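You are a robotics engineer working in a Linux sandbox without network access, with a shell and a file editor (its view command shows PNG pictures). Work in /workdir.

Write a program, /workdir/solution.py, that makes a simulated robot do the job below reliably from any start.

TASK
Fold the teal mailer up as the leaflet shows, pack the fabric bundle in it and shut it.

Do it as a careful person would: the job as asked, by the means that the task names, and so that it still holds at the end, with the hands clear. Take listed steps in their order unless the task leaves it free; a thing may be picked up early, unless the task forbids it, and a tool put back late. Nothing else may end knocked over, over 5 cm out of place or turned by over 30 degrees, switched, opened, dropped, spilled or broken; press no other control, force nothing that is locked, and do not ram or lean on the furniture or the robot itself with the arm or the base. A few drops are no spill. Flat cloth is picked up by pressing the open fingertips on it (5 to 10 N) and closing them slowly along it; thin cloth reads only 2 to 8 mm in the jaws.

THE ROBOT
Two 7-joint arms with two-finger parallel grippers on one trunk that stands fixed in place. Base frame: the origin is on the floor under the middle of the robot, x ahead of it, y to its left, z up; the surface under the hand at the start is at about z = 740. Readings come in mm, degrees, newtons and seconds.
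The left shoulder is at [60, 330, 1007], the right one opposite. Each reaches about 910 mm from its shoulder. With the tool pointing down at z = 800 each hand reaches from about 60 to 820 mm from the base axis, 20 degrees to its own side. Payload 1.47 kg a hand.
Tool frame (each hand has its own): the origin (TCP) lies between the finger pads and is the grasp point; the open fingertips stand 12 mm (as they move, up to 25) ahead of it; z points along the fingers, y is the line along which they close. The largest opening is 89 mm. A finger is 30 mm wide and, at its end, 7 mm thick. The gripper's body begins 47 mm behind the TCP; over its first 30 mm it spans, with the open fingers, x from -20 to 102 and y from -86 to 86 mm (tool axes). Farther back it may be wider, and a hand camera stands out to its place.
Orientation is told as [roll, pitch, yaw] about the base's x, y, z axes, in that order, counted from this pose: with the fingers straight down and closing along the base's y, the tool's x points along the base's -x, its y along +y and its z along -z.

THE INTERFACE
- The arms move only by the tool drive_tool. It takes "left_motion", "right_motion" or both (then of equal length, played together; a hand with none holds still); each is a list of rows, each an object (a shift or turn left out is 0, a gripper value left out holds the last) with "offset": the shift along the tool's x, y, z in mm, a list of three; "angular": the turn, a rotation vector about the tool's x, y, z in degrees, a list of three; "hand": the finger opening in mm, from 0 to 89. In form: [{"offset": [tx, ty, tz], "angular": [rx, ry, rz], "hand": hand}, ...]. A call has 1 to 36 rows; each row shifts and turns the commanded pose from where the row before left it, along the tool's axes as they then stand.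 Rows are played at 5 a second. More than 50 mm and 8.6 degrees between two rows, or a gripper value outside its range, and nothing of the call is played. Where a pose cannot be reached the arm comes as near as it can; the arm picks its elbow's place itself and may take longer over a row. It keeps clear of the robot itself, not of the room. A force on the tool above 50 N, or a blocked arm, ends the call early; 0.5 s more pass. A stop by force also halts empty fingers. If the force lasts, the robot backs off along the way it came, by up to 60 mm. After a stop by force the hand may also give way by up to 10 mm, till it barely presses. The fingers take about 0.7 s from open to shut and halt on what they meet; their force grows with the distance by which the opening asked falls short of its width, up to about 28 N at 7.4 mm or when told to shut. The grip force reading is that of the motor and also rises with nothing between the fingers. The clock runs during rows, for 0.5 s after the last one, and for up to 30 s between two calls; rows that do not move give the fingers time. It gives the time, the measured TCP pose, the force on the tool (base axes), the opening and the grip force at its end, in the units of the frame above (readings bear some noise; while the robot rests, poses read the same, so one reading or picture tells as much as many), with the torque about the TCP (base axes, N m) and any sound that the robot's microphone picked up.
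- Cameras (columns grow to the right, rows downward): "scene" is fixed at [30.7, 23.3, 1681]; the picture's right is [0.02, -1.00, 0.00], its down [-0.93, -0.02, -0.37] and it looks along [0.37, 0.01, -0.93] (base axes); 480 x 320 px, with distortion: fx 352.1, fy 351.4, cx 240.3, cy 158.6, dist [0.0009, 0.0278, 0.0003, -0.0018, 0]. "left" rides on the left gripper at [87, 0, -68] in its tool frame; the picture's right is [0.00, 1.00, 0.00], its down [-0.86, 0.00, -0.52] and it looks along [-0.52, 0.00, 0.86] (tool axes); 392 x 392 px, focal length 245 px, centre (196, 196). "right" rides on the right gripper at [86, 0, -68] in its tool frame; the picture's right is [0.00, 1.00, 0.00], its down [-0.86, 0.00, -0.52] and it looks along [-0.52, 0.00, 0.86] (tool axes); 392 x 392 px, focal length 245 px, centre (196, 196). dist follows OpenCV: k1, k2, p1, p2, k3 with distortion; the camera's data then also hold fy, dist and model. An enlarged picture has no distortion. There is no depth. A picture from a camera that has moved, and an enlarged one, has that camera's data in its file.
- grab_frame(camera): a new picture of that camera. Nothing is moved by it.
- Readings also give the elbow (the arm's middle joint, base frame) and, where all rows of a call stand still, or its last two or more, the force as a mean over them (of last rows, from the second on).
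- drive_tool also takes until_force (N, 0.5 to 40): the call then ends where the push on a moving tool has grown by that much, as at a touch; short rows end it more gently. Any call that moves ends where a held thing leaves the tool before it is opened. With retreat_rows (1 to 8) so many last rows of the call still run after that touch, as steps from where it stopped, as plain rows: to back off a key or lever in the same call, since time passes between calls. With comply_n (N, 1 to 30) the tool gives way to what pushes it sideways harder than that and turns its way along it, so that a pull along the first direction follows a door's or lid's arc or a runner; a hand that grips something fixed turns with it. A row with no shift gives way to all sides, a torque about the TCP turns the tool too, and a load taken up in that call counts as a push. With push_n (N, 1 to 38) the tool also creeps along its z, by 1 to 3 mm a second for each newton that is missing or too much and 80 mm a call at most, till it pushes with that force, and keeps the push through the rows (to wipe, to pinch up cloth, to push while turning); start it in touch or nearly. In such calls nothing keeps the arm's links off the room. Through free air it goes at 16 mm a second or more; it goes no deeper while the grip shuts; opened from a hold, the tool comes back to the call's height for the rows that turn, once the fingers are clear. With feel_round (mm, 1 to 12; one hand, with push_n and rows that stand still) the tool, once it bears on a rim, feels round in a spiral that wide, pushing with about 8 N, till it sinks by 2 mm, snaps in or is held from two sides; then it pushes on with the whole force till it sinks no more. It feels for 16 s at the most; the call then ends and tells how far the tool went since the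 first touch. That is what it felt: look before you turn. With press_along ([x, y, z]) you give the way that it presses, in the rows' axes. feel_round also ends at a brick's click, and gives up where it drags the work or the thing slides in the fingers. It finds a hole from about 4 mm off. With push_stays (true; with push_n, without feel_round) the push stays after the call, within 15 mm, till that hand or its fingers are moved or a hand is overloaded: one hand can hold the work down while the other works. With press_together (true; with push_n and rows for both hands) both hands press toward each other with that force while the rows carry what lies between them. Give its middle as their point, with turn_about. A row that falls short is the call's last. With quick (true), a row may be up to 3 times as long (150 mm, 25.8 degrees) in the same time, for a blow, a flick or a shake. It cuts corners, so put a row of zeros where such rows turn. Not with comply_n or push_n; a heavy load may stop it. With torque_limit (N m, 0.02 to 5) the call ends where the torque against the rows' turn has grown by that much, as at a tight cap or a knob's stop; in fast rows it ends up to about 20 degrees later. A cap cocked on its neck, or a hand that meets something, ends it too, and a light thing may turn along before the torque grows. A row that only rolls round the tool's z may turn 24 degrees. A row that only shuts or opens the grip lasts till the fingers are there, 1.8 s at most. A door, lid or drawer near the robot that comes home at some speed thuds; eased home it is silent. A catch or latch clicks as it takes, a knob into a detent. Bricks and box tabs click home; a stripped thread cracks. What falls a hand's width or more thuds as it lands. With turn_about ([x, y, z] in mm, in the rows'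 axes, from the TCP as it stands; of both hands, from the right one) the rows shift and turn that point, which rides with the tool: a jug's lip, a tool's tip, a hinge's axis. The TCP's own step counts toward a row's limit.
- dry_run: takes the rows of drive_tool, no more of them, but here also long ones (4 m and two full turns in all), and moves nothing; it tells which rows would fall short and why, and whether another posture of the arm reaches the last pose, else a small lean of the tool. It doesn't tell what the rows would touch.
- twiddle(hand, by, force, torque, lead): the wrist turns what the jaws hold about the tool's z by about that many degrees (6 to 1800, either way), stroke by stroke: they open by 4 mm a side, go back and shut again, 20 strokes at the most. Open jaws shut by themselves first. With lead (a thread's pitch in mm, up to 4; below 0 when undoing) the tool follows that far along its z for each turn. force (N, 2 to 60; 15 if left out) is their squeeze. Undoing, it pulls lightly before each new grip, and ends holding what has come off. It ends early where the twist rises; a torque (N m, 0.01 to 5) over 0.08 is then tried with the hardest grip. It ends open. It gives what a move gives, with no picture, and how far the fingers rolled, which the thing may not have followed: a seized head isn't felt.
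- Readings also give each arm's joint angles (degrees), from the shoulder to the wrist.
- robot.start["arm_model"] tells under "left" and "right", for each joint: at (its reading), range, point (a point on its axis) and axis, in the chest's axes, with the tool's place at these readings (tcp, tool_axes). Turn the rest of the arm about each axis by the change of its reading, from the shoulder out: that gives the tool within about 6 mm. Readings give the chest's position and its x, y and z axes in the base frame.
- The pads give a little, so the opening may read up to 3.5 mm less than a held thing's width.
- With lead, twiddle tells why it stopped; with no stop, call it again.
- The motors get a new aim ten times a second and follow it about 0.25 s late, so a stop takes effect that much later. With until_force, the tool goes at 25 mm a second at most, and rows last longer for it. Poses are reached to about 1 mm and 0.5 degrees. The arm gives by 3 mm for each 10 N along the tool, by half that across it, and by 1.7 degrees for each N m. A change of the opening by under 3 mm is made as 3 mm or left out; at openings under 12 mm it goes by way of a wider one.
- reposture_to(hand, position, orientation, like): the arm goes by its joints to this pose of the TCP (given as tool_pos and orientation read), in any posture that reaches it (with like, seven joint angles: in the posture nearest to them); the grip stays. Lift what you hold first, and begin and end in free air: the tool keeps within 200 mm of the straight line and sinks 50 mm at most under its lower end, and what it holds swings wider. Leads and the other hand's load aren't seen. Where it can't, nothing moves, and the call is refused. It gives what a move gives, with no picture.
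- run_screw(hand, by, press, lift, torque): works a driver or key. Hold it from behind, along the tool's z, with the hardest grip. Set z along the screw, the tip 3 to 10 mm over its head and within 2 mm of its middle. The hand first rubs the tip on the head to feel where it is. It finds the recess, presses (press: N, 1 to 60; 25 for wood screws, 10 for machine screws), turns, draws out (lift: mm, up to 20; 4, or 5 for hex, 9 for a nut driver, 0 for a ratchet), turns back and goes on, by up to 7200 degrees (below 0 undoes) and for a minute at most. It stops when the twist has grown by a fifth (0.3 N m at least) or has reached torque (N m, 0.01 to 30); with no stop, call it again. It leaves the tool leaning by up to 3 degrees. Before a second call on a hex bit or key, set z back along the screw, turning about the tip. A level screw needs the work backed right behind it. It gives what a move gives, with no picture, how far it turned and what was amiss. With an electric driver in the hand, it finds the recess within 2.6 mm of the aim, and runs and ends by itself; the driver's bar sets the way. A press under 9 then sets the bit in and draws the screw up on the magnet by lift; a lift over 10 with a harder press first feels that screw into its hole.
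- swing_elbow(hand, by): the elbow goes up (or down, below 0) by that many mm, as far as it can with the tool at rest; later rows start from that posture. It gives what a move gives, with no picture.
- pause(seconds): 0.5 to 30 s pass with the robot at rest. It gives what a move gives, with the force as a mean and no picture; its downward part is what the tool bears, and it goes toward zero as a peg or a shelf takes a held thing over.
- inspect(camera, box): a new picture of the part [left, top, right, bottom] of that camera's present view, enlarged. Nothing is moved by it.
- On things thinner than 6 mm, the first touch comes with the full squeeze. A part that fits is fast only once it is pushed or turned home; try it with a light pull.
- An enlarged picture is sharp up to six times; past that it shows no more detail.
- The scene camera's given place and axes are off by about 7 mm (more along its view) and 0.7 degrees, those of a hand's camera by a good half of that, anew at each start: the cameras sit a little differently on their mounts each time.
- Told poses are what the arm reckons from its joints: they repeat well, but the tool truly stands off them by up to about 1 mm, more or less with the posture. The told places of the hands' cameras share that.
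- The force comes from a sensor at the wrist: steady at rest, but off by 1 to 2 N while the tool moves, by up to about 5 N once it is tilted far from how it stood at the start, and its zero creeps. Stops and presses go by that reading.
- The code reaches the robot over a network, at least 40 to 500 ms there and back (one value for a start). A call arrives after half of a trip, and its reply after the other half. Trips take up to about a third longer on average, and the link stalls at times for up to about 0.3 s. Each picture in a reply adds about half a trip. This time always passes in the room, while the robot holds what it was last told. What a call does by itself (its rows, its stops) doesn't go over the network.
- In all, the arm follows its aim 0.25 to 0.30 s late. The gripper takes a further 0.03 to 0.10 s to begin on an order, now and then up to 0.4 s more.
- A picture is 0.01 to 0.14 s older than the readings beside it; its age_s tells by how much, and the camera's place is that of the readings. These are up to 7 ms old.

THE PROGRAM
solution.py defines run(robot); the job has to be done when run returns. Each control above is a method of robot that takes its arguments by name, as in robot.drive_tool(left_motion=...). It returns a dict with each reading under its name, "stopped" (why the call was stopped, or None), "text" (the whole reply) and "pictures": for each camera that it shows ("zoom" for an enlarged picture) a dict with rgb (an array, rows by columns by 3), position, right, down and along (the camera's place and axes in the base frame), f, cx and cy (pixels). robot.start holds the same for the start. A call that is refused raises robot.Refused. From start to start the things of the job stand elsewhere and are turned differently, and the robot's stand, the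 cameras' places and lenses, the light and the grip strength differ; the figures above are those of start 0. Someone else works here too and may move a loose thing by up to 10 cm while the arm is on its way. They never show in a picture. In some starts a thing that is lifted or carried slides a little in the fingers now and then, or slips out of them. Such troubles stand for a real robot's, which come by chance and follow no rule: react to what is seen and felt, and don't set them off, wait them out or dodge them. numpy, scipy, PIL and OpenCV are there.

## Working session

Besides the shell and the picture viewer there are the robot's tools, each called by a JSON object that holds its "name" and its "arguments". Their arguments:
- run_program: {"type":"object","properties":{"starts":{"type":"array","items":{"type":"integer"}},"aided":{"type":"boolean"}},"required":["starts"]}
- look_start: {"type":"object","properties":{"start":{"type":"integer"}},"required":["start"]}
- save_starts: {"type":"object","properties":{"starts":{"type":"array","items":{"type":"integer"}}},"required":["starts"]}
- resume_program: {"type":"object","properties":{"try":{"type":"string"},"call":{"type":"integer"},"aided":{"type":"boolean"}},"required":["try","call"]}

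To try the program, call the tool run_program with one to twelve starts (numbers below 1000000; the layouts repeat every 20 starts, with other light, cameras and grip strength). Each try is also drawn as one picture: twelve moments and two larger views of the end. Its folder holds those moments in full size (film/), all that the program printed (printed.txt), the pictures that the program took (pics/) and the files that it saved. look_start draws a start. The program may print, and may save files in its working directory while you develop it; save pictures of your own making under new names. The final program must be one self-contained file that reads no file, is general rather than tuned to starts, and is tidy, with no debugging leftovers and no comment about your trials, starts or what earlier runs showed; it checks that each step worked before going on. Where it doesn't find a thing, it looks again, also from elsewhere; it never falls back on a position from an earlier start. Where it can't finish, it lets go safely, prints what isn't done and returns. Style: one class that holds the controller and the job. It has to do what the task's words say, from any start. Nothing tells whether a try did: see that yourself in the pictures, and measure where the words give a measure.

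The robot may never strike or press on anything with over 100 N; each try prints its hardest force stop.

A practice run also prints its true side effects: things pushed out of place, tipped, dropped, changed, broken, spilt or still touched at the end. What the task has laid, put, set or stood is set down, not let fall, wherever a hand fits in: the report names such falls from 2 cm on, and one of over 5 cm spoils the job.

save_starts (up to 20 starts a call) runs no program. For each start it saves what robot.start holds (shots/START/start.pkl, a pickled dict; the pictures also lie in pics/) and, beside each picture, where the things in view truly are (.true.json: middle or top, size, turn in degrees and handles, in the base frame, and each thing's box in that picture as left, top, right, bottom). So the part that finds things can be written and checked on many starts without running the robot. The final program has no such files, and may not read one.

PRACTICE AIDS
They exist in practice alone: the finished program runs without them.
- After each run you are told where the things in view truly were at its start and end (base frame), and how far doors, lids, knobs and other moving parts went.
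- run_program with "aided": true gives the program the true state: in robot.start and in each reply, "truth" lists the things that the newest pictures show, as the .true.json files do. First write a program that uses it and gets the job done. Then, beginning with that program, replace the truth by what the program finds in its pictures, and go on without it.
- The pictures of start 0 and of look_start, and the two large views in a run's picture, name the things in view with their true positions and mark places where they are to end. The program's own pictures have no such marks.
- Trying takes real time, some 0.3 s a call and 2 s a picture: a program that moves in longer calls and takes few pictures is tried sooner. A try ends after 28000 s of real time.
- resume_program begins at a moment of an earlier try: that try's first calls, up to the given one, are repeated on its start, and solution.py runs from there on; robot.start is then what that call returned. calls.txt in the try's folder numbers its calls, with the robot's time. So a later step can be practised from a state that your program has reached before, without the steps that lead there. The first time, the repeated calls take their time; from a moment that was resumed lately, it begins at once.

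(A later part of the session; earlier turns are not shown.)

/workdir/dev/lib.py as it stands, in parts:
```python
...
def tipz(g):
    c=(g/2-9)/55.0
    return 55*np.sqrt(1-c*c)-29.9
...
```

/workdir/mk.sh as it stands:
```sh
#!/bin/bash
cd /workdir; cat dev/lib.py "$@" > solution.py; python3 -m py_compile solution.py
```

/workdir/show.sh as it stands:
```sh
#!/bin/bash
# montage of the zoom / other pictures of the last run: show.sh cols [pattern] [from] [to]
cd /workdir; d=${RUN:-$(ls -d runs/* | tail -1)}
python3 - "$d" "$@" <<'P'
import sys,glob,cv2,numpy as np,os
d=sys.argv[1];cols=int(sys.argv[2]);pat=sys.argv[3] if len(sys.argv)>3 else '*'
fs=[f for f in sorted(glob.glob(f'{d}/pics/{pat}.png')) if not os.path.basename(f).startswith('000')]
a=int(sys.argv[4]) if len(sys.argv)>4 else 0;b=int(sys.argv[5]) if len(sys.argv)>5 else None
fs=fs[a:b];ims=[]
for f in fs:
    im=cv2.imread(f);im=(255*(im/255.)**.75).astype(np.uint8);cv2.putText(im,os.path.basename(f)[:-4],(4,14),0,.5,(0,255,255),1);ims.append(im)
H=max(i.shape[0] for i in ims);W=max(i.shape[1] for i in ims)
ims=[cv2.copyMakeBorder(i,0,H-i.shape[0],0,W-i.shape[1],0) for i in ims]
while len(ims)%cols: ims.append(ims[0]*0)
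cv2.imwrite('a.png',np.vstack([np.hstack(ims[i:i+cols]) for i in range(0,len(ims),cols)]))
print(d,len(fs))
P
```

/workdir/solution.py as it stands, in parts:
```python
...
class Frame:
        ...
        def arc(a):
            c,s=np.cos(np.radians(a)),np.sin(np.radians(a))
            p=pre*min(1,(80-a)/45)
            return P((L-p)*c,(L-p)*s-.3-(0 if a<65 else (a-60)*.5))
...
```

{"name": "run_program", "arguments": {"starts": [14,6], "aided": true}}

```text
start 14: the program ran to its end; ended at 47 s after 27 calls; force stops 0; side effects: club box is still touched; club box left side is still touched; picture: runs/013_start14/film.png
truly, at the start (base frame, mm): teal mailer middle [391.0, 93.0, 741.0], turned -93.0 degrees; fabric bundle middle [498.0, -133.0, 755.0], turned 166.0 degrees; teal mailer inside top [395.0, 93.0, 743.0], turned -93.0 degrees; teal mailer left back ear middle [474.0, 212.0, 741.0], turned to 0.0 degrees (shut 90.0, open 0.0); teal mailer left wall top middle [400.0, 247.0, 741.0], turned to 0.0 degrees (shut 90.0, open 0.0); teal mailer left outer wall middle [398.0, 220.0, 741.0], turned to 0.0 degrees (shut 90.0, open 0.0); teal mailer left inner wall middle [401.0, 273.0, 741.0], turned to 0.0 degrees (shut 90.0, open 0.0); teal mailer left lid wing middle [552.0, 194.0, 741.0], turned to 0.0 degrees (shut 90.0, open 0.0); teal mailer back wall middle [469.0, 89.0, 741.0], turned to -0.0 degrees (shut 90.0, open 0.0); teal mailer left front ear middle [322.0, 220.0, 741.0], turned to -0.0 degrees (shut 90.0, open 0.0); teal mailer lid middle [545.0, 85.0, 741.0], turned to -0.0 degrees (shut 90.0, open 0.0); teal mailer tuck flap middle [617.0, 81.0, 741.0], turned to -0.0 degrees (shut 90.0, open 0.0); teal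 mailer front wall middle [314.0, 97.0, 741.0], turned to 0.0 degrees (shut 90.0, open 0.0); teal mailer right inner wall middle [382.0, -87.0, 741.0], turned to 0.0 degrees (shut 90.0, open 0.0); teal mailer right wall top middle [383.0, -60.0, 741.0], turned to 0.0 degrees (shut 90.0, open 0.0); teal mailer right outer wall middle [385.0, -34.0, 741.0], turned to 0.0 degrees (shut 90.0, open 0.0)
truly, at the end (base frame, mm): teal mailer middle [392.0, 93.0, 741.0], turned -93.0 degrees; fabric bundle middle [498.0, -133.0, 755.0], turned 166.0 degrees; teal mailer inside top [396.0, 93.0, 743.0], turned -93.0 degrees; teal mailer left outer wall middle [399.0, 220.0, 741.0], turned to -0.0 degrees (shut 90.0, open 0.0); teal mailer left wall top middle [401.0, 247.0, 741.0], turned to 0.2 degrees (shut 90.0, open 0.0); teal mailer left back ear middle [475.0, 212.0, 742.0], turned to 0.0 degrees (shut 90.0, open 0.0); teal mailer right front ear middle [310.0, -5.0, 765.0], turned to 83.4 degrees (shut 90.0, open 0.0); teal mailer left front ear middle [323.0, 220.0, 742.0], turned to 0.0 degrees (shut 90.0, open 0.0); teal mailer left inner wall middle [402.0, 273.0, 742.0], turned to 0.0 degrees (shut 90.0, open 0.0); teal mailer back wall middle [470.0, 89.0, 741.0], turned to 0.0 degrees (shut 90.0, open 0.0); teal mailer front wall middle [315.0, 98.0, 742.0], turned to 0.0 degrees (shut 90.0, open 0.0); teal mailer right outer wall middle [385.0, -34.0, 742.0], turned to 0.0 degrees (shut 90.0, open 0.0); teal mailer right wall top middle [383.0, -60.0, 742.0], turned to -0.0 degrees (shut 90.0, open 0.0); teal mailer right inner wall middle [382.0, -87.0, 742.0], turned to -0.0 degrees (shut 90.0, open 0.0); teal mailer left lid wing middle [553.0, 193.0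, 741.0], turned to 0.0 degrees (shut 90.0, open 0.0); teal mailer lid middle [545.0, 84.0, 742.0], turned to -0.0 degrees (shut 90.0, open 0.0)
truly, parts that move: teal mailer left back ear turns from 90 (shut) to 0 (open) degrees: 0 at the start, 0 to 0 on the way, 0 at the end; teal mailer left wall top turns from 90 (shut) to 0 (open) degrees: 0 at the start, 0 to 0.2 on the way, 0.2 at the end; teal mailer left outer wall turns from 90 (shut) to 0 (open) degrees: 0 at the start, 0 to 0 on the way, -0 at the end; teal mailer left inner wall turns from 90 (shut) to 0 (open) degrees: 0 at the start, 0 to 0 on the way, 0 at the end; teal mailer left lid wing turns from 90 (shut) to 0 (open) degrees: 0 at the start, 0 to 0 on the way, 0 at the end; teal mailer back wall turns from 90 (shut) to 0 (open) degrees: -0 at the start, -0 to -0 on the way, 0 at the end; teal mailer left front ear turns from 90 (shut) to 0 (open) degrees: -0 at the start, -0 to -0 on the way, 0 at the end; teal mailer lid turns from 90 (shut) to 0 (open) degrees: -0 at the start, -0 to -0 on the way, -0 at the end
edge [ -77.7 -120.4   22.6] F[ 0.1 -5.4  2.6]
20 [ -77.9 -117.7   37.8] F[-0.3 -4.8  0.3] [392.0, 93.0] RFE=18
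90 [-77.5 -71.9  48.8] F[ 0.3 -1.1  0. ] [392.0, 93.0] RFE=92
push 0 [-77.6 -71.8  48.9] F[-0.1 -1.2 -0.1] [392.0, 93.0] RFE=93
   free [ -77.6 -111.4   48.4] F[-0.4 -0.1 -0.2] [392.0, 93.0] RFE=50
push -12 [-78.  -59.9  49.2] F[ 0.1 -1.1  0.1] [392.0, 93.0] RFE=116
   free [ -78.  -111.9   49.3] F[-0.3  0.   0.4] [392.0, 93.0] RFE=61
push -25 [-77.7 -46.7  49.6] F[-0.2 -0.6  0.6] [392.0, 93.0] RFE=135
   free [ -77.4 -111.3   49.1] F[-0.6 -0.1  0. ] [392.0, 93.0] RFE=72
push -40 [-78.1 -30.9  48.7] F[-0.2 -0.5  0.6] [392.0, 93.0] RFE=150
   free [ -76.7 -111.2   49.1] F[-0.2 -0.3  0. ] [392.0, 93.0] RFE=83
wait [ -76.7 -111.2   49.1] F[-0.2 -0.3  0. ] [392.0, 93.0] RFE=83

start 6: the program ran to its end; ended at 15 s after 7 calls; force stops 0; side effects: club box is still touched; club box left side is still touched; picture: runs/013_start6/film.png
truly, at the start (base frame, mm): teal mailer middle [442.0, 117.0, 741.0], turned -90.0 degrees; fabric bundle middle [401.0, -162.0, 755.0], turned 103.0 degrees; teal mailer inside top [446.0, 117.0, 743.0], turned -90.0 degrees; teal mailer right inner wall middle [441.0, -63.0, 741.0], turned to 0.0 degrees (shut 90.0, open 0.0); teal mailer right wall top middle [441.0, -37.0, 741.0], turned to 0.0 degrees (shut 90.0, open 0.0); teal mailer right outer wall middle [441.0, -10.0, 741.0], turned to 0.0 degrees (shut 90.0, open 0.0); teal mailer right back ear middle [517.0, -6.0, 741.0], turned to 0.0 degrees (shut 90.0, open 0.0); teal mailer right front ear middle [365.0, -6.0, 741.0], turned to -0.0 degrees (shut 90.0, open 0.0); teal mailer left outer wall middle [442.0, 244.0, 741.0], turned to 0.0 degrees (shut 90.0, open 0.0); teal mailer left wall top middle [442.0, 271.0, 741.0], turned to 0.0 degrees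 (shut 90.0, open 0.0); teal mailer left inner wall middle [442.0, 297.0, 741.0], turned to 0.0 degrees (shut 90.0, open 0.0); teal mailer left back ear middle [518.0, 240.0, 741.0], turned to 0.0 degrees (shut 90.0, open 0.0); teal mailer left front ear middle [366.0, 241.0, 741.0], turned to -0.0 degrees (shut 90.0, open 0.0); teal mailer right lid wing middle [596.0, 8.0, 741.0], turned to 0.0 degrees (shut 90.0, open 0.0); teal mailer back wall middle [519.0, 117.0, 741.0], turned to -0.0 degrees (shut 90.0, open 0.0); teal mailer left lid wing middle [597.0, 225.0, 741.0], turned to 0.0 degrees (shut 90.0, open 0.0)
truly, at the end (base frame, mm): teal mailer middle [447.0, 117.0, 741.0], turned -89.0 degrees; fabric bundle middle [401.0, -162.0, 755.0], turned 103.0 degrees; teal mailer inside top [451.0, 117.0, 743.0], turned -89.0 degrees; teal mailer left outer wall middle [444.0, 244.0, 741.0], turned to -0.0 degrees (shut 90.0, open 0.0); teal mailer left wall top middle [444.0, 271.0, 741.0], turned to 0.1 degrees (shut 90.0, open 0.0); teal mailer left back ear middle [521.0, 241.0, 742.0], turned to 0.0 degrees (shut 90.0, open 0.0); teal mailer left front ear middle [368.0, 239.0, 742.0], turned to 0.0 degrees (shut 90.0, open 0.0); teal mailer left inner wall middle [443.0, 297.0, 742.0], turned to 0.0 degrees (shut 90.0, open 0.0); teal mailer front wall middle [369.0, 115.0, 742.0], turned to 0.9 degrees (shut 90.0, open 0.0); teal mailer back wall middle [524.0, 118.0, 741.0], turned to 0.0 degrees (shut 90.0, open 0.0); teal mailer right front ear middle [373.0, -8.0, 742.0], turned to 0.0 degrees (shut 90.0, open 0.0); teal mailer left lid wing middle [600.0, 229.0, 742.0], turned to 0.0 degrees (shut 90.0, open 0.0); teal mailer right outer wall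 middle [449.0, -10.0, 742.0], turned to 0.0 degrees (shut 90.0, open 0.0); teal mailer lid middle [600.0, 120.0, 742.0], turned to -0.0 degrees (shut 90.0, open 0.0); teal mailer right wall top middle [450.0, -37.0, 742.0], turned to -0.0 degrees (shut 90.0, open 0.0); teal mailer right inner wall middle [450.0, -63.0, 742.0], turned to -0.0 degrees (shut 90.0, open 0.0)
truly, parts that move: teal mailer right inner wall turns from 90 (shut) to 0 (open) degrees: 0 at the start, 0 to 0 on the way, -0 at the end; teal mailer right wall top turns from 90 (shut) to 0 (open) degrees: 0 at the start, 0 to 0 on the way, -0 at the end; teal mailer right outer wall turns from 90 (shut) to 0 (open) degrees: 0 at the start, 0 to 0 on the way, 0 at the end; teal mailer right back ear turns from 90 (shut) to 0 (open) degrees: 0 at the start, 0 to 0 on the way, 0 at the end; teal mailer right front ear turns from 90 (shut) to 0 (open) degrees: -0 at the start, -0 to -0 on the way, 0 at the end; teal mailer left outer wall turns from 90 (shut) to 0 (open) degrees: 0 at the start, 0 to 0 on the way, -0 at the end; teal mailer left wall top turns from 90 (shut) to 0 (open) degrees: 0 at the start, 0 to 0.1 on the way, 0.1 at the end; teal mailer left inner wall turns from 90 (shut) to 0 (open) degrees: 0 at the start, 0 to 0 on the way, 0 at the end
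edge [-66.4 -45.2  23.1] F[-5.6 -1.6  2.4]
20 [-60.5 -44.7  35.9] F[ 0.  -0.3  0. ] [447.0, 117.0] FW=1
```

```bash
cd /workdir
python3 - <<'E'
import pickle,numpy as np,cv2
S=.42
xs=np.arange(850,50,-1/S);ys=np.arange(560,-480,-1/S)
P=np.stack([xs[:,None]+0*ys,0*xs[:,None]+ys,740+0*xs[:,None]+0*ys],-1)
ims=[]
for i in range(20):
    p=pickle.load(open(f'shots/{i}/start.pkl','rb'))['pictures']['scene']
    d=P-p['position'];z=d@p['along']
    x=(p['cx']+p['f']*(d@p['right'])/z-.5).astype(np.float32);y=(p['cy']+p['fy']*(d@p['down'])/z-.5).astype(np.float32)
    im=cv2.remap(p['rgb'],x,y,cv2.INTER_LINEAR)
    for X in range(100,851,100):
        for Y in range(-400,501,100): cv2.circle(im,(int((560-Y)*S),int((850-X)*S)),2 if Y==0 or X==300 else 1,(255,0,0) if Y==0 or X==300 else (0,0,255),-1)
    cv2.putText(im,str(i),(5,20),0,0.7,(255,255,0),2);ims.append(im)
cv2.imwrite('a.png',np.vstack([np.hstack(ims[r*4:r*4+4]) for r in range(5)])[:,:,::-1])
E
```

```text
(no output)
```

View /workdir/a.png

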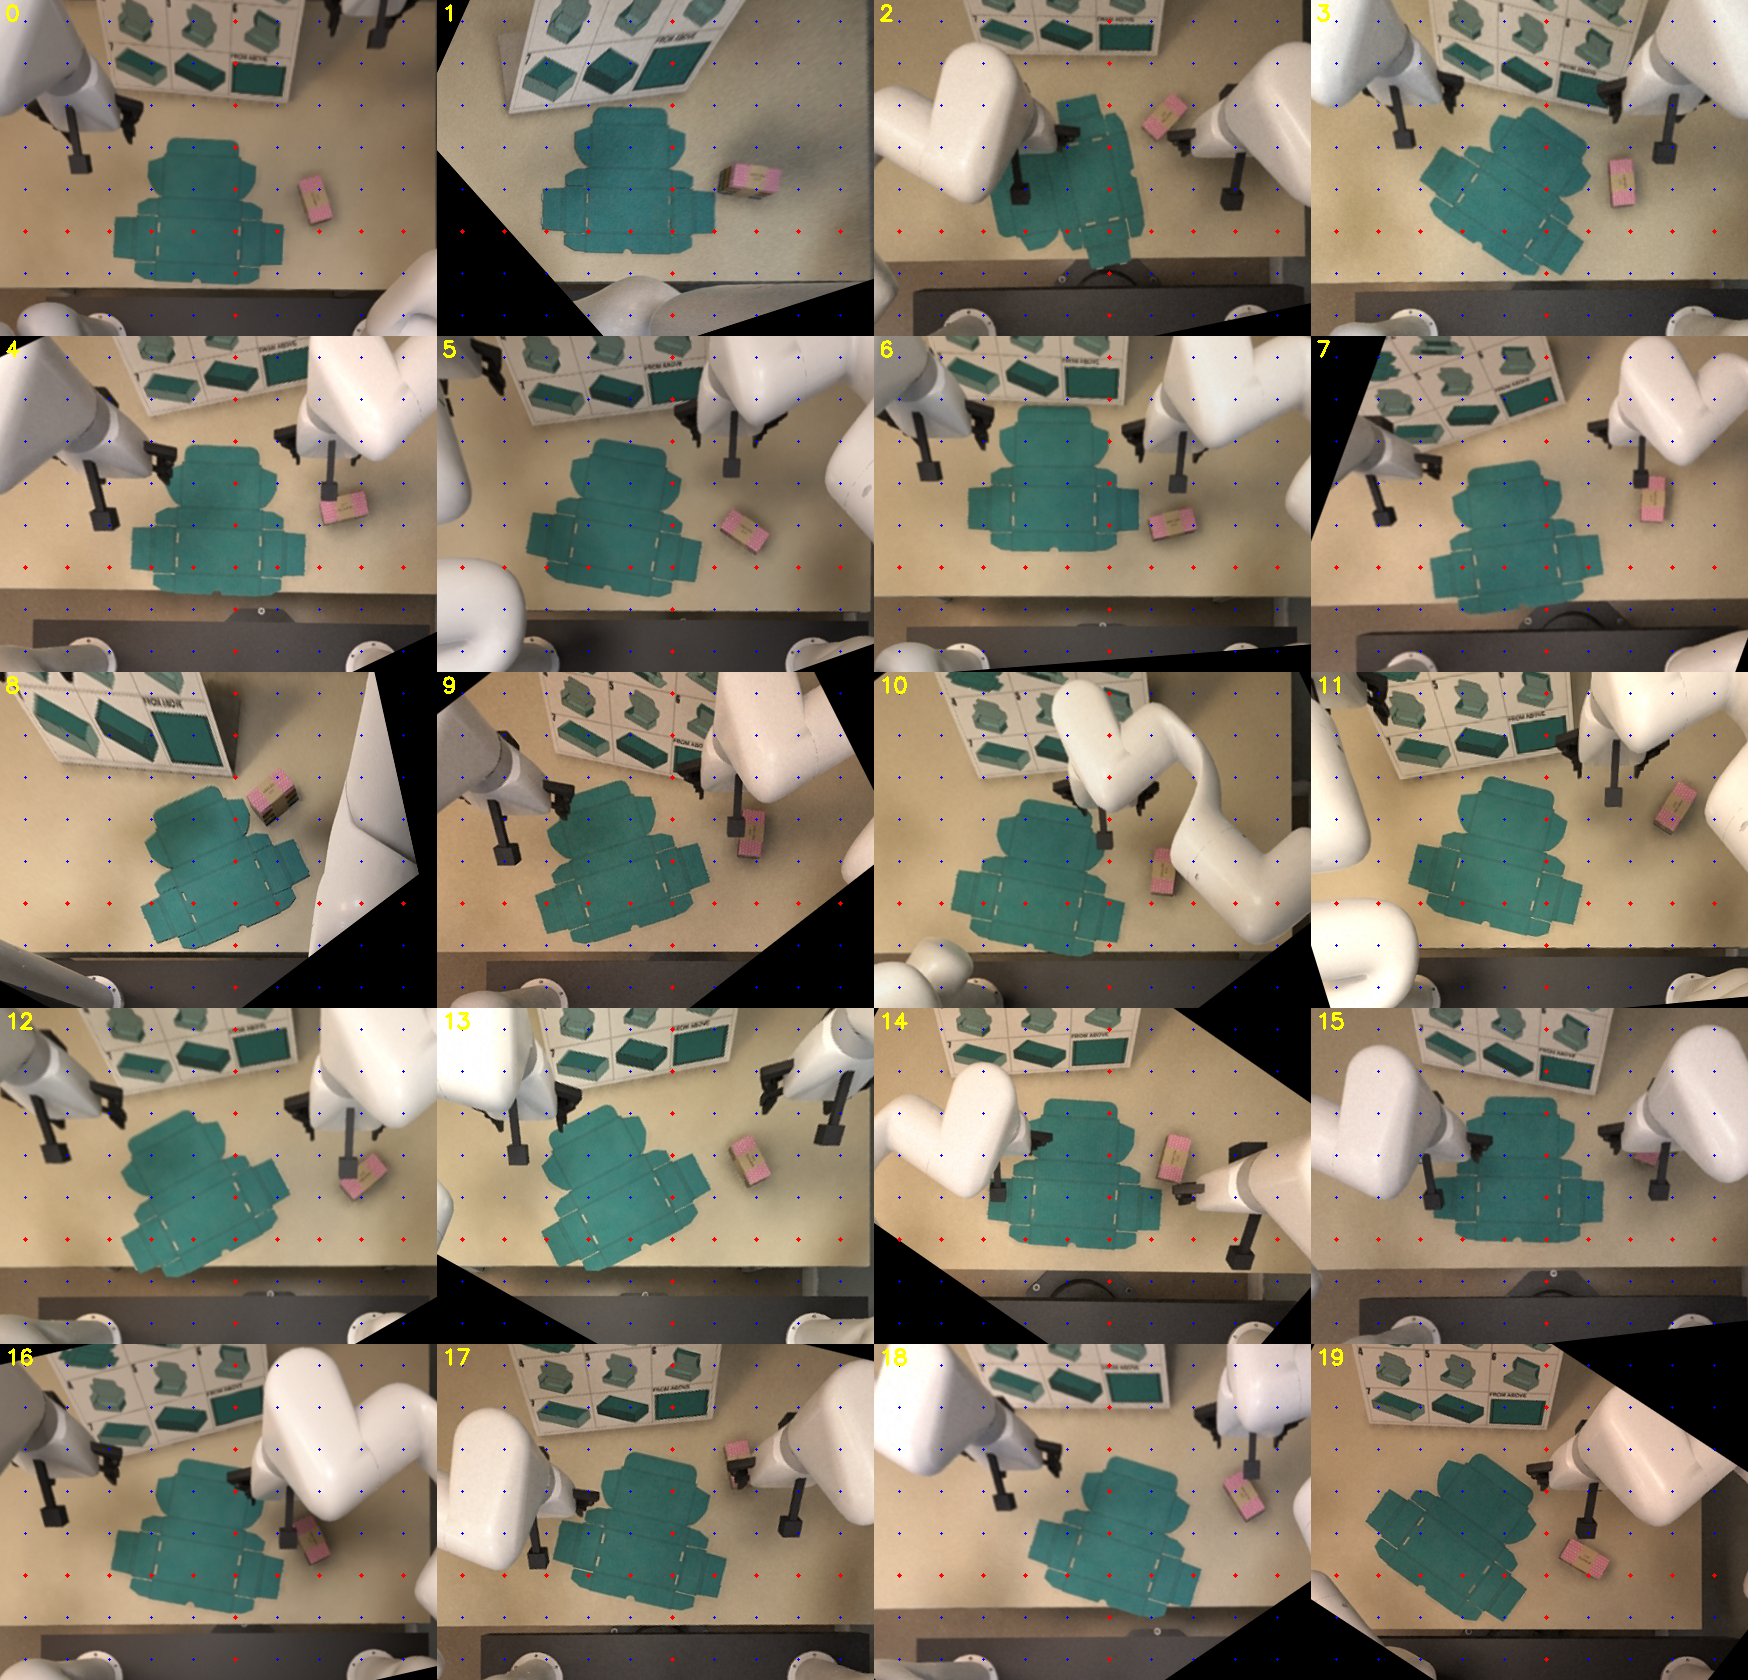

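```bash
cd /workdir; cat dev/lib.py; cat dev/e8.py; cat mk.sh show.sh; ls runs
```

```text
import numpy as np, cv2, pickle
from scipy.spatial.transform import Rotation as Rot, Slerp
np.set_printoptions(precision=1,suppress=True,linewidth=200)
R0=np.diag([-1.,1.,-1.])
A=lambda *a: np.array(a,float)
def rpy(r,p,y): return Rot.from_euler('xyz',[r,p,y],degrees=True).as_matrix()@R0
def to_rpy(R): return Rot.from_matrix(R@R0).as_euler('xyz',degrees=True)
def rot(ax,deg): 
    ax=np.asarray(ax,float); return Rot.from_rotvec(ax/np.linalg.norm(ax)*np.radians(deg)).as_matrix()
class Dev:
    def __init__(s,robot):
        s.r=robot; s.last=dict(robot.start); s.n=0
        s.cmd={}
        for h in ('left','right'): s.sync(h)
        s.T={}
        s.note(robot.start)
    def note(s,r):
        for t in r.get('truth') or []: s.T[t['name'].replace('teal mailer ','')]=t
        for k,v in r.items(): s.last[k]=v
    def pose(s,h): return np.array(s.last[h+'_tool_pos'],float), rpy(*s.last[h+'_orientation'])
    def sync(s,h): s.cmd[h]=s.pose(h)
    def force(s,h): return np.array(s.last[h+'_force'])
    def plan(s,h,way,step=40,ang=8):
        p,R=s.cmd[h]; out=[]
        for w in way:
            q,Q=w[0],w[1]; g=w[2] if len(w)>2 else None
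            n=w[3] if len(w)>3 else None
            q=p if q is None else np.array(q,float); Q=R if Q is None else Q
            rv=Rot.from_matrix(R.T@Q).as_rotvec()
            k=max(1,int(np.ceil(max(np.linalg.norm(q-p)/step,np.degrees(np.linalg.norm(rv))/ang))),n or 1)
            for i in range(1,k+1):
                out.append((p+(q-p)*i/k,R@Rot.from_rotvec(rv*i/k).as_matrix(),g))
            p,R=q,Q
        return out
    def rows(s,h,pl):
        p,R=s.cmd[h]; out=[]
        for q,Q,g in pl:
            d={'offset':(R.T@(q-p)).tolist(),'angular':np.degrees(Rot.from_matrix(R.T@Q).as_rotvec()).tolist()}
            if g is not None: d['hand']=float(g)
            out.append(d); p,R=q,Q
        return out
    def go(s,left=None,right=None,step=40,ang=8,show=False,**kw):
        pl={h:s.plan(h,w,step,ang) for h,w in (('left',left),('right',right)) if w}
        n=max(len(v) for v in pl.values())
        for h in pl: pl[h]+= [pl[h][-1]]*(n-len(pl[h]))
        for i in range(0,n,36):
            a={h+'_motion':s.rows(h,pl[h][i:i+36]) for h in pl}
            r=s.r.drive_tool(**a,**kw); s.note(r); s.n+=1
            if show: print(r['text'])
            for l in r['text'].split('\n'):
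                if ('reach' in l or 'sound' in l or 'click' in l or 'short' in l) : print('!!',l[:170])
            for h in pl: s.cmd[h]=pl[h][i:i+36][-1][:2]
            if r['stopped'] or kw.get('push_n') or kw.get('comply_n'):
                if r['stopped']: print('STOP',r['stopped'])
                for h in pl: s.sync(h)
                if r['stopped']: break
        return r
    def look(s,cam='scene'):
        r=s.r.grab_frame(camera=cam); s.note(r); return r['pictures'][cam]
    def zoom(s,cam,box):
        r=s.r.inspect(camera=cam,box=[int(b) for b in box]); s.note(r); return r['pictures']['zoom']
    def zoom_at(s,P,half,cam='scene'):
        c=s.r.start['pictures'][cam] if 'pictures' in s.r.start and cam in s.r.start['pictures'] else s.cam0
        d=np.array(P,float)-c['position']; z=d@c['along']
        u=c['cx']+c['f']*(d@c['right'])/z; v=c['cy']+c['f']*(d@c['down'])/z
        w=half*c['f']/z
        return s.zoom(cam,[max(0,u-1.5*w),max(0,v-w),min(480,u+1.5*w),min(320,v+w)])
    def angles(s):
        ab=lambda n:''.join(w[0] for w in n.split()).upper()
        return ' '.join(f"{ab(n)}={t['now']:.0f}" for n,t in sorted(s.T.items()) if 'now' in t and abs(t['now'])>0.4)
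    def st(s,tag=''):
        m=s.T.get('teal mailer',{})
        print(tag,'t',s.last['t'],*[f"{h[0].upper()} {A(*s.last[h+'_tool_pos'])} F{s.force(h)} g{s.last[h+'_opening']}" for h in ('left','right')],'|',m.get('centre'),m.get('yaw'),m.get('tilt'),s.angles())
def tipz(g):
    c=(g/2-9)/55.0
    return 55*np.sqrt(1-c*c)-29.9
def at(P,R,g,y=0.0,x=0.0,back=0.0):
    "TCP such that the tool point (x, y, tip-back) is at P"
    return np.array(P,float)-R@A(x,y,tipz(g)-back)
class Frame:
    def __init__(s,x,y,yaw,z=740.):
        s.o=A(x,y,z); s.yaw=yaw; s.M=rot([0,0,1],yaw)
    def p(s,u,v,z): return s.o+s.M@A(u,v,z)
    def R(s,r,p,y): return s.M@rpy(r,p,y)
    def inv(s,P): return s.M.T@(np.array(P,float)-s.o)
PIV={'back wall':(54,0),'front wall':(-54,0),'left back ear':(78.2,99.8),'right back ear':(78.2,-99.8),'left front ear':(-78.2,99.8),'right front ear':(-78.2,-99.8),
 'left inner wall':(0,157),'right inner wall':(0,-157),'left lid wing':(151.7,92),'right lid wing':(151.7,-92),'left outer wall':(0,103.2),'right outer wall':(0,-103.2),
 'left wall top':(0,150.2),'right wall top':(0,-150.2),'lid':(101,0),'tuck flap':(205.7,0)}
def true_frame(T):
    a=np.array([PIV[n] for n in T if n in PIV]+[(0,0)]);b=np.array([T[n]['pivot'][:2] for n in T if n in PIV]+[T['teal mailer']['centre'][:2]])
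    a0,b0=a-a.mean(0),b-b.mean(0)
    y=np.arctan2((a0[:,0]*b0[:,1]-a0[:,1]*b0[:,0]).sum(),(a0*b0).sum())
    c=b.mean(0)-np.array([[np.cos(y),-np.sin(y)],[np.sin(y),np.cos(y)]])@a.mean(0)
    return Frame(c[0],c[1],np.degrees(y))
def run(robot):
    d=Dev(robot); F=true_frame(d.T)
    def st(tag,pic=True):
        if pic: d.look('right')
        print(tag,*[f"{F.inv(d.last[h+'_tool_pos'])} F{d.force(h)}" for h in ('right',)],*((d.T['teal mailer']['centre'][:2],d.angles()) if pic else ()))
    g=60
    def fold(H,n,L,pre,R,name,series):
        n=A(*n,0)
        P=lambda r,z: at(F.p(*(A(*H,0)+n*r)[:2],z),R,g,y=-g/2)
        d.go(right=[(P(L+8,80),R,g)]); d.go(right=[(P(L+8,8),None)])
        d.go(right=[(P(L+6,-.3),None,None,2),(P(L-pre,-.3),None,None,3),(None,None,None,2)],step=4); st('edge',0)
        def arc(a):
            c,s=np.cos(np.radians(a)),np.sin(np.radians(a))
            p=pre*min(1,(80-a)/45)
            return P((L-p)*c,(L-p)*s-.3-(0 if a<65 else (a-60)*.5))
        d.go(right=[(arc(a),None) for a in range(5,21,5)]+[(None,None,None,2)]); st('20')
        if d.T[name]['now']<10: d.go(right=[(P(L,80),R,g)]);return
        d.go(right=[(arc(a),None) for a in range(25,81,5)]+[(P(0,26),None,None,2),(None,None,None,2)]); st('90')
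        for r in series:
            d.go(right=[(P(r,26),None),(None,None,None,2)],step=10); st(f'push {r}')
            d.go(right=[(P(40,26),None)],step=25); st('   free')
        d.r.pause(seconds=5); st('wait')
        d.go(right=[(P(40,80),None)])
    Rl=F.R(0,0,0)
    d.go(left=[(at(F.p(10,85,60),Rl,70),Rl,70),(at(F.p(10,85,12),Rl,70),None),(at(F.p(10,85,-6),Rl,70),None,None,5)],right=[(F.p(-100,-100,150),F.R(0,0,0),g)])
    if F.o[0]<400:
        fold((-77,-100),(0,-1),52,5,F.R(4,0,0),'right front ear',(0,-12,-25,-40))
    else:
        fold((-54,-45),(-1,0),47,9,rot(F.M[:,1],-4)@F.R(0,0,-90),'front wall',(0,-8,-16,-28))
#!/bin/bash
cd /workdir; cat dev/lib.py "$@" > solution.py; python3 -m py_compile solution.py
#!/bin/bash
# montage of the zoom / other pictures of the last run: show.sh cols [pattern] [from] [to]
cd /workdir; d=${RUN:-$(ls -d runs/* | tail -1)}
python3 - "$d" "$@" <<'P'
import sys,glob,cv2,numpy as np,os
d=sys.argv[1];cols=int(sys.argv[2]);pat=sys.argv[3] if len(sys.argv)>3 else '*'
fs=[f for f in sorted(glob.glob(f'{d}/pics/{pat}.png')) if not os.path.basename(f).startswith('000')]
a=int(sys.argv[4]) if len(sys.argv)>4 else 0;b=int(sys.argv[5]) if len(sys.argv)>5 else None
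fs=fs[a:b];ims=[]
for f in fs:
    im=cv2.imread(f);im=(255*(im/255.)**.75).astype(np.uint8);cv2.putText(im,os.path.basename(f)[:-4],(4,14),0,.5,(0,255,255),1);ims.append(im)
H=max(i.shape[0] for i in ims);W=max(i.shape[1] for i in ims)
ims=[cv2.copyMakeBorder(i,0,H-i.shape[0],0,W-i.shape[1],0) for i in ims]
while len(ims)%cols: ims.append(ims[0]*0)
cv2.imwrite('a.png',np.vstack([np.hstack(ims[i:i+cols]) for i in range(0,len(ims),cols)]))
print(d,len(fs))
P
002_start1
003_start1
004_start1
005_start1
006_start1
007_start14
007_start6
008_start14
009_start14
010_start14
011_start14
012_start14
013_start14
013_start6
```

View /workdir/start0/pics/000_scene.png

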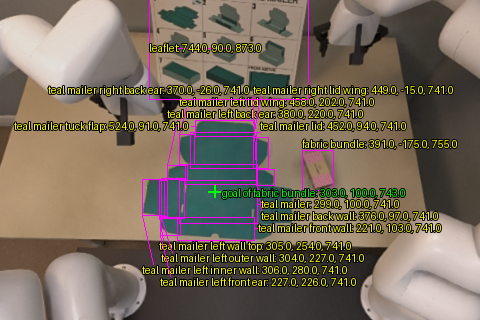

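```bash
cd /workdir; ls; ls runs/002_start1/pics runs/003_start1/pics; python3 -c "
import json;d=json.load(open('shots/14/pics/000_scene.true.json'));
for t in (d if isinstance(d,list) else d.get('things',d)): print(t)" | cut -c1-400
```

```text
__pycache__
a.png
all.png
b.png
dev
mk.sh
pics
runs
shots
show.sh
solution.py
start0
runs/002_start1/pics:
000_left.json
000_left.png
000_right.json
000_right.png
000_scene.json
000_scene.png
001_zoom.json
001_zoom.png
002_zoom.json
002_zoom.png
003_zoom.json
003_zoom.png
004_zoom.json
004_zoom.png
005_zoom.json
005_zoom.png
006_zoom.json
006_zoom.png
007_zoom.json
007_zoom.png

runs/003_start1/pics:
000_left.json
000_left.png
000_right.json
000_right.png
000_scene.json
000_scene.png
002_left.json
002_left.png
003_zoom.json
003_zoom.png
004_zoom.json
004_zoom.png
005_zoom.json
005_zoom.png
006_zoom.json
006_zoom.png
009_left.json
009_left.png
010_zoom.json
010_zoom.png
011_zoom.json
011_zoom.png
012_zoom.json
012_zoom.png
013_zoom.json
013_zoom.png
017_zoom.json
017_zoom.png
019_zoom.json
019_zoom.png
021_zoom.json
021_zoom.png
024_zoom.json
024_zoom.png
{'name': 'teal mailer', 'centre': [391.0, 93.0, 741.0], 'size': [206.0, 108.0, 3.0], 'yaw': -93.0, 'tilt': 0, 'foot_top_z': [740.0, 743.0], 'box': [208, 150, 303, 230]}
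{'name': 'fabric bundle', 'centre': [498.0, -133.0, 755.0], 'size': [104.0, 52.0, 29.0], 'yaw': 166.0, 'tilt': 0, 'foot_top_z': [740.0, 769.0], 'box': [288, 80, 324, 127]}
{'name': 'teal mailer inside', 'top': [395.0, 93.0, 743.0], 'size': [162.0, 81.0], 'yaw': -93.0}
{'name': 'teal mailer left back ear', 'centre': [474.0, 212.0, 741.0], 'handles': [[471.0, 231.0, 741.0]], 'moves': 'turns', 'axis': [1.0, -0.05, 0.0], 'pivot': [475.0, 189.0, 741.0], 'now': 0.0, 'shut_open': [90.0, 0.0], 'box': [186, 176, 209, 199]}
{'name': 'teal mailer left wall top', 'centre': [400.0, 247.0, 741.0], 'moves': 'turns', 'axis': [1.0, -0.05, 0.0], 'pivot': [399.0, 243.0, 741.0], 'now': 0.0, 'shut_open': [90.0, 0.0], 'box': [190, 203, 213, 241]}
{'name': 'teal mailer left outer wall', 'centre': [398.0, 220.0, 741.0], 'moves': 'turns', 'axis': [1.0, -0.05, 0.0], 'pivot': [397.0, 196.0, 741.0], 'now': 0.0, 'shut_open': [90.0, 0.0], 'box': [191, 192, 231, 241]}
{'name': 'teal mailer left inner wall', 'centre': [401.0, 273.0, 741.0], 'handles': [[402.0, 288.0, 741.0]], 'moves': 'turns', 'axis': [1.0, -0.05, 0.0], 'pivot': [400.0, 250.0, 741.0], 'now': 0.0, 'shut_open': [90.0, 0.0], 'box': [175, 204, 211, 249]}
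{'name': 'teal mailer left lid wing', 'centre': [552.0, 194.0, 741.0], 'handles': [[565.0, 206.0, 741.0]], 'moves': 'turns', 'axis': [1.0, -0.05, 0.0], 'pivot': [548.0, 177.0, 741.0], 'now': 0.0, 'shut_open': [90.0, 0.0], 'box': [176, 141, 203, 173]}
{'name': 'teal mailer back wall', 'centre': [469.0, 89.0, 741.0], 'moves': 'turns', 'axis': [-0.05, -1.0, 0.0], 'pivot': [445.0, 90.0, 741.0], 'now': -0.0, 'shut_open': [90.0, 0.0], 'box': [200, 134, 279, 191]}
{'name': 'teal mailer left front ear', 'centre': [322.0, 220.0, 741.0], 'handles': [[327.0, 239.0, 741.0]], 'moves': 'turns', 'axis': [1.0, -0.05, 0.0], 'pivot': [319.0, 197.0, 741.0], 'now': -0.0, 'shut_open': [90.0, 0.0], 'box': [216, 230, 242, 251]}
{'name': 'teal mailer lid', 'centre': [545.0, 85.0, 741.0], 'moves': 'turns', 'axis': [-0.05, -1.0, 0.0], 'pivot': [492.0, 88.0, 741.0], 'now': -0.0, 'shut_open': [90.0, 0.0], 'box': [182, 102, 266, 173]}
{'name': 'teal mailer tuck flap', 'centre': [617.0, 81.0, 741.0], 'handles': [[629.0, 81.0, 741.0]], 'moves': 'turns', 'axis': [-0.05, -1.0, 0.0], 'pivot': [597.0, 82.0, 741.0], 'now': -0.0, 'shut_open': [90.0, 0.0], 'box': [179, 93, 243, 137]}
{'name': 'teal mailer front wall', 'centre': [314.0, 97.0, 741.0], 'moves': 'turns', 'axis': [0.05, 1.0, 0.0], 'pivot': [337.0, 96.0, 741.0], 'now': 0.0, 'shut_open': [90.0, 0.0], 'box': [232, 187, 313, 246]}
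{'name': 'teal mailer right inner wall', 'centre': [382.0, -87.0, 741.0], 'handles': [[381.0, -102.0, 741.0]], 'moves': 'turns', 'axis': [-1.0, 0.05, 0.0], 'pivot': [383.0, -64.0, 741.0], 'now': 0.0, 'shut_open': [90.0, 0.0], 'box': [299, 132, 335, 173]}
{'name': 'teal mailer right wall top', 'centre': [383.0, -60.0, 741.0], 'moves': 'turns', 'axis': [-1.0, 0.05, 0.0], 'pivot': [383.0, -57.0, 741.0], 'now': 0.0, 'shut_open': [90.0, 0.0], 'box': [297, 139, 321, 175]}
{'name': 'teal mailer right outer wall', 'centre': [385.0, -34.0, 741.0], 'moves': 'turns', 'axis': [-1.0, 0.05, 0.0], 'pivot': [386.0, -10.0, 741.0], 'now': 0.0, 'shut_open': [90.0, 0.0], 'box': [280, 139, 319, 186]}
```

```bash
cd /workdir; RUN=runs/002_start1 ./show.sh 3; cp a.png b.png; RUN=runs/003_start1 ./show.sh 3 '*' 0 3
```

```text
runs/002_start1 7
runs/003_start1 3
```

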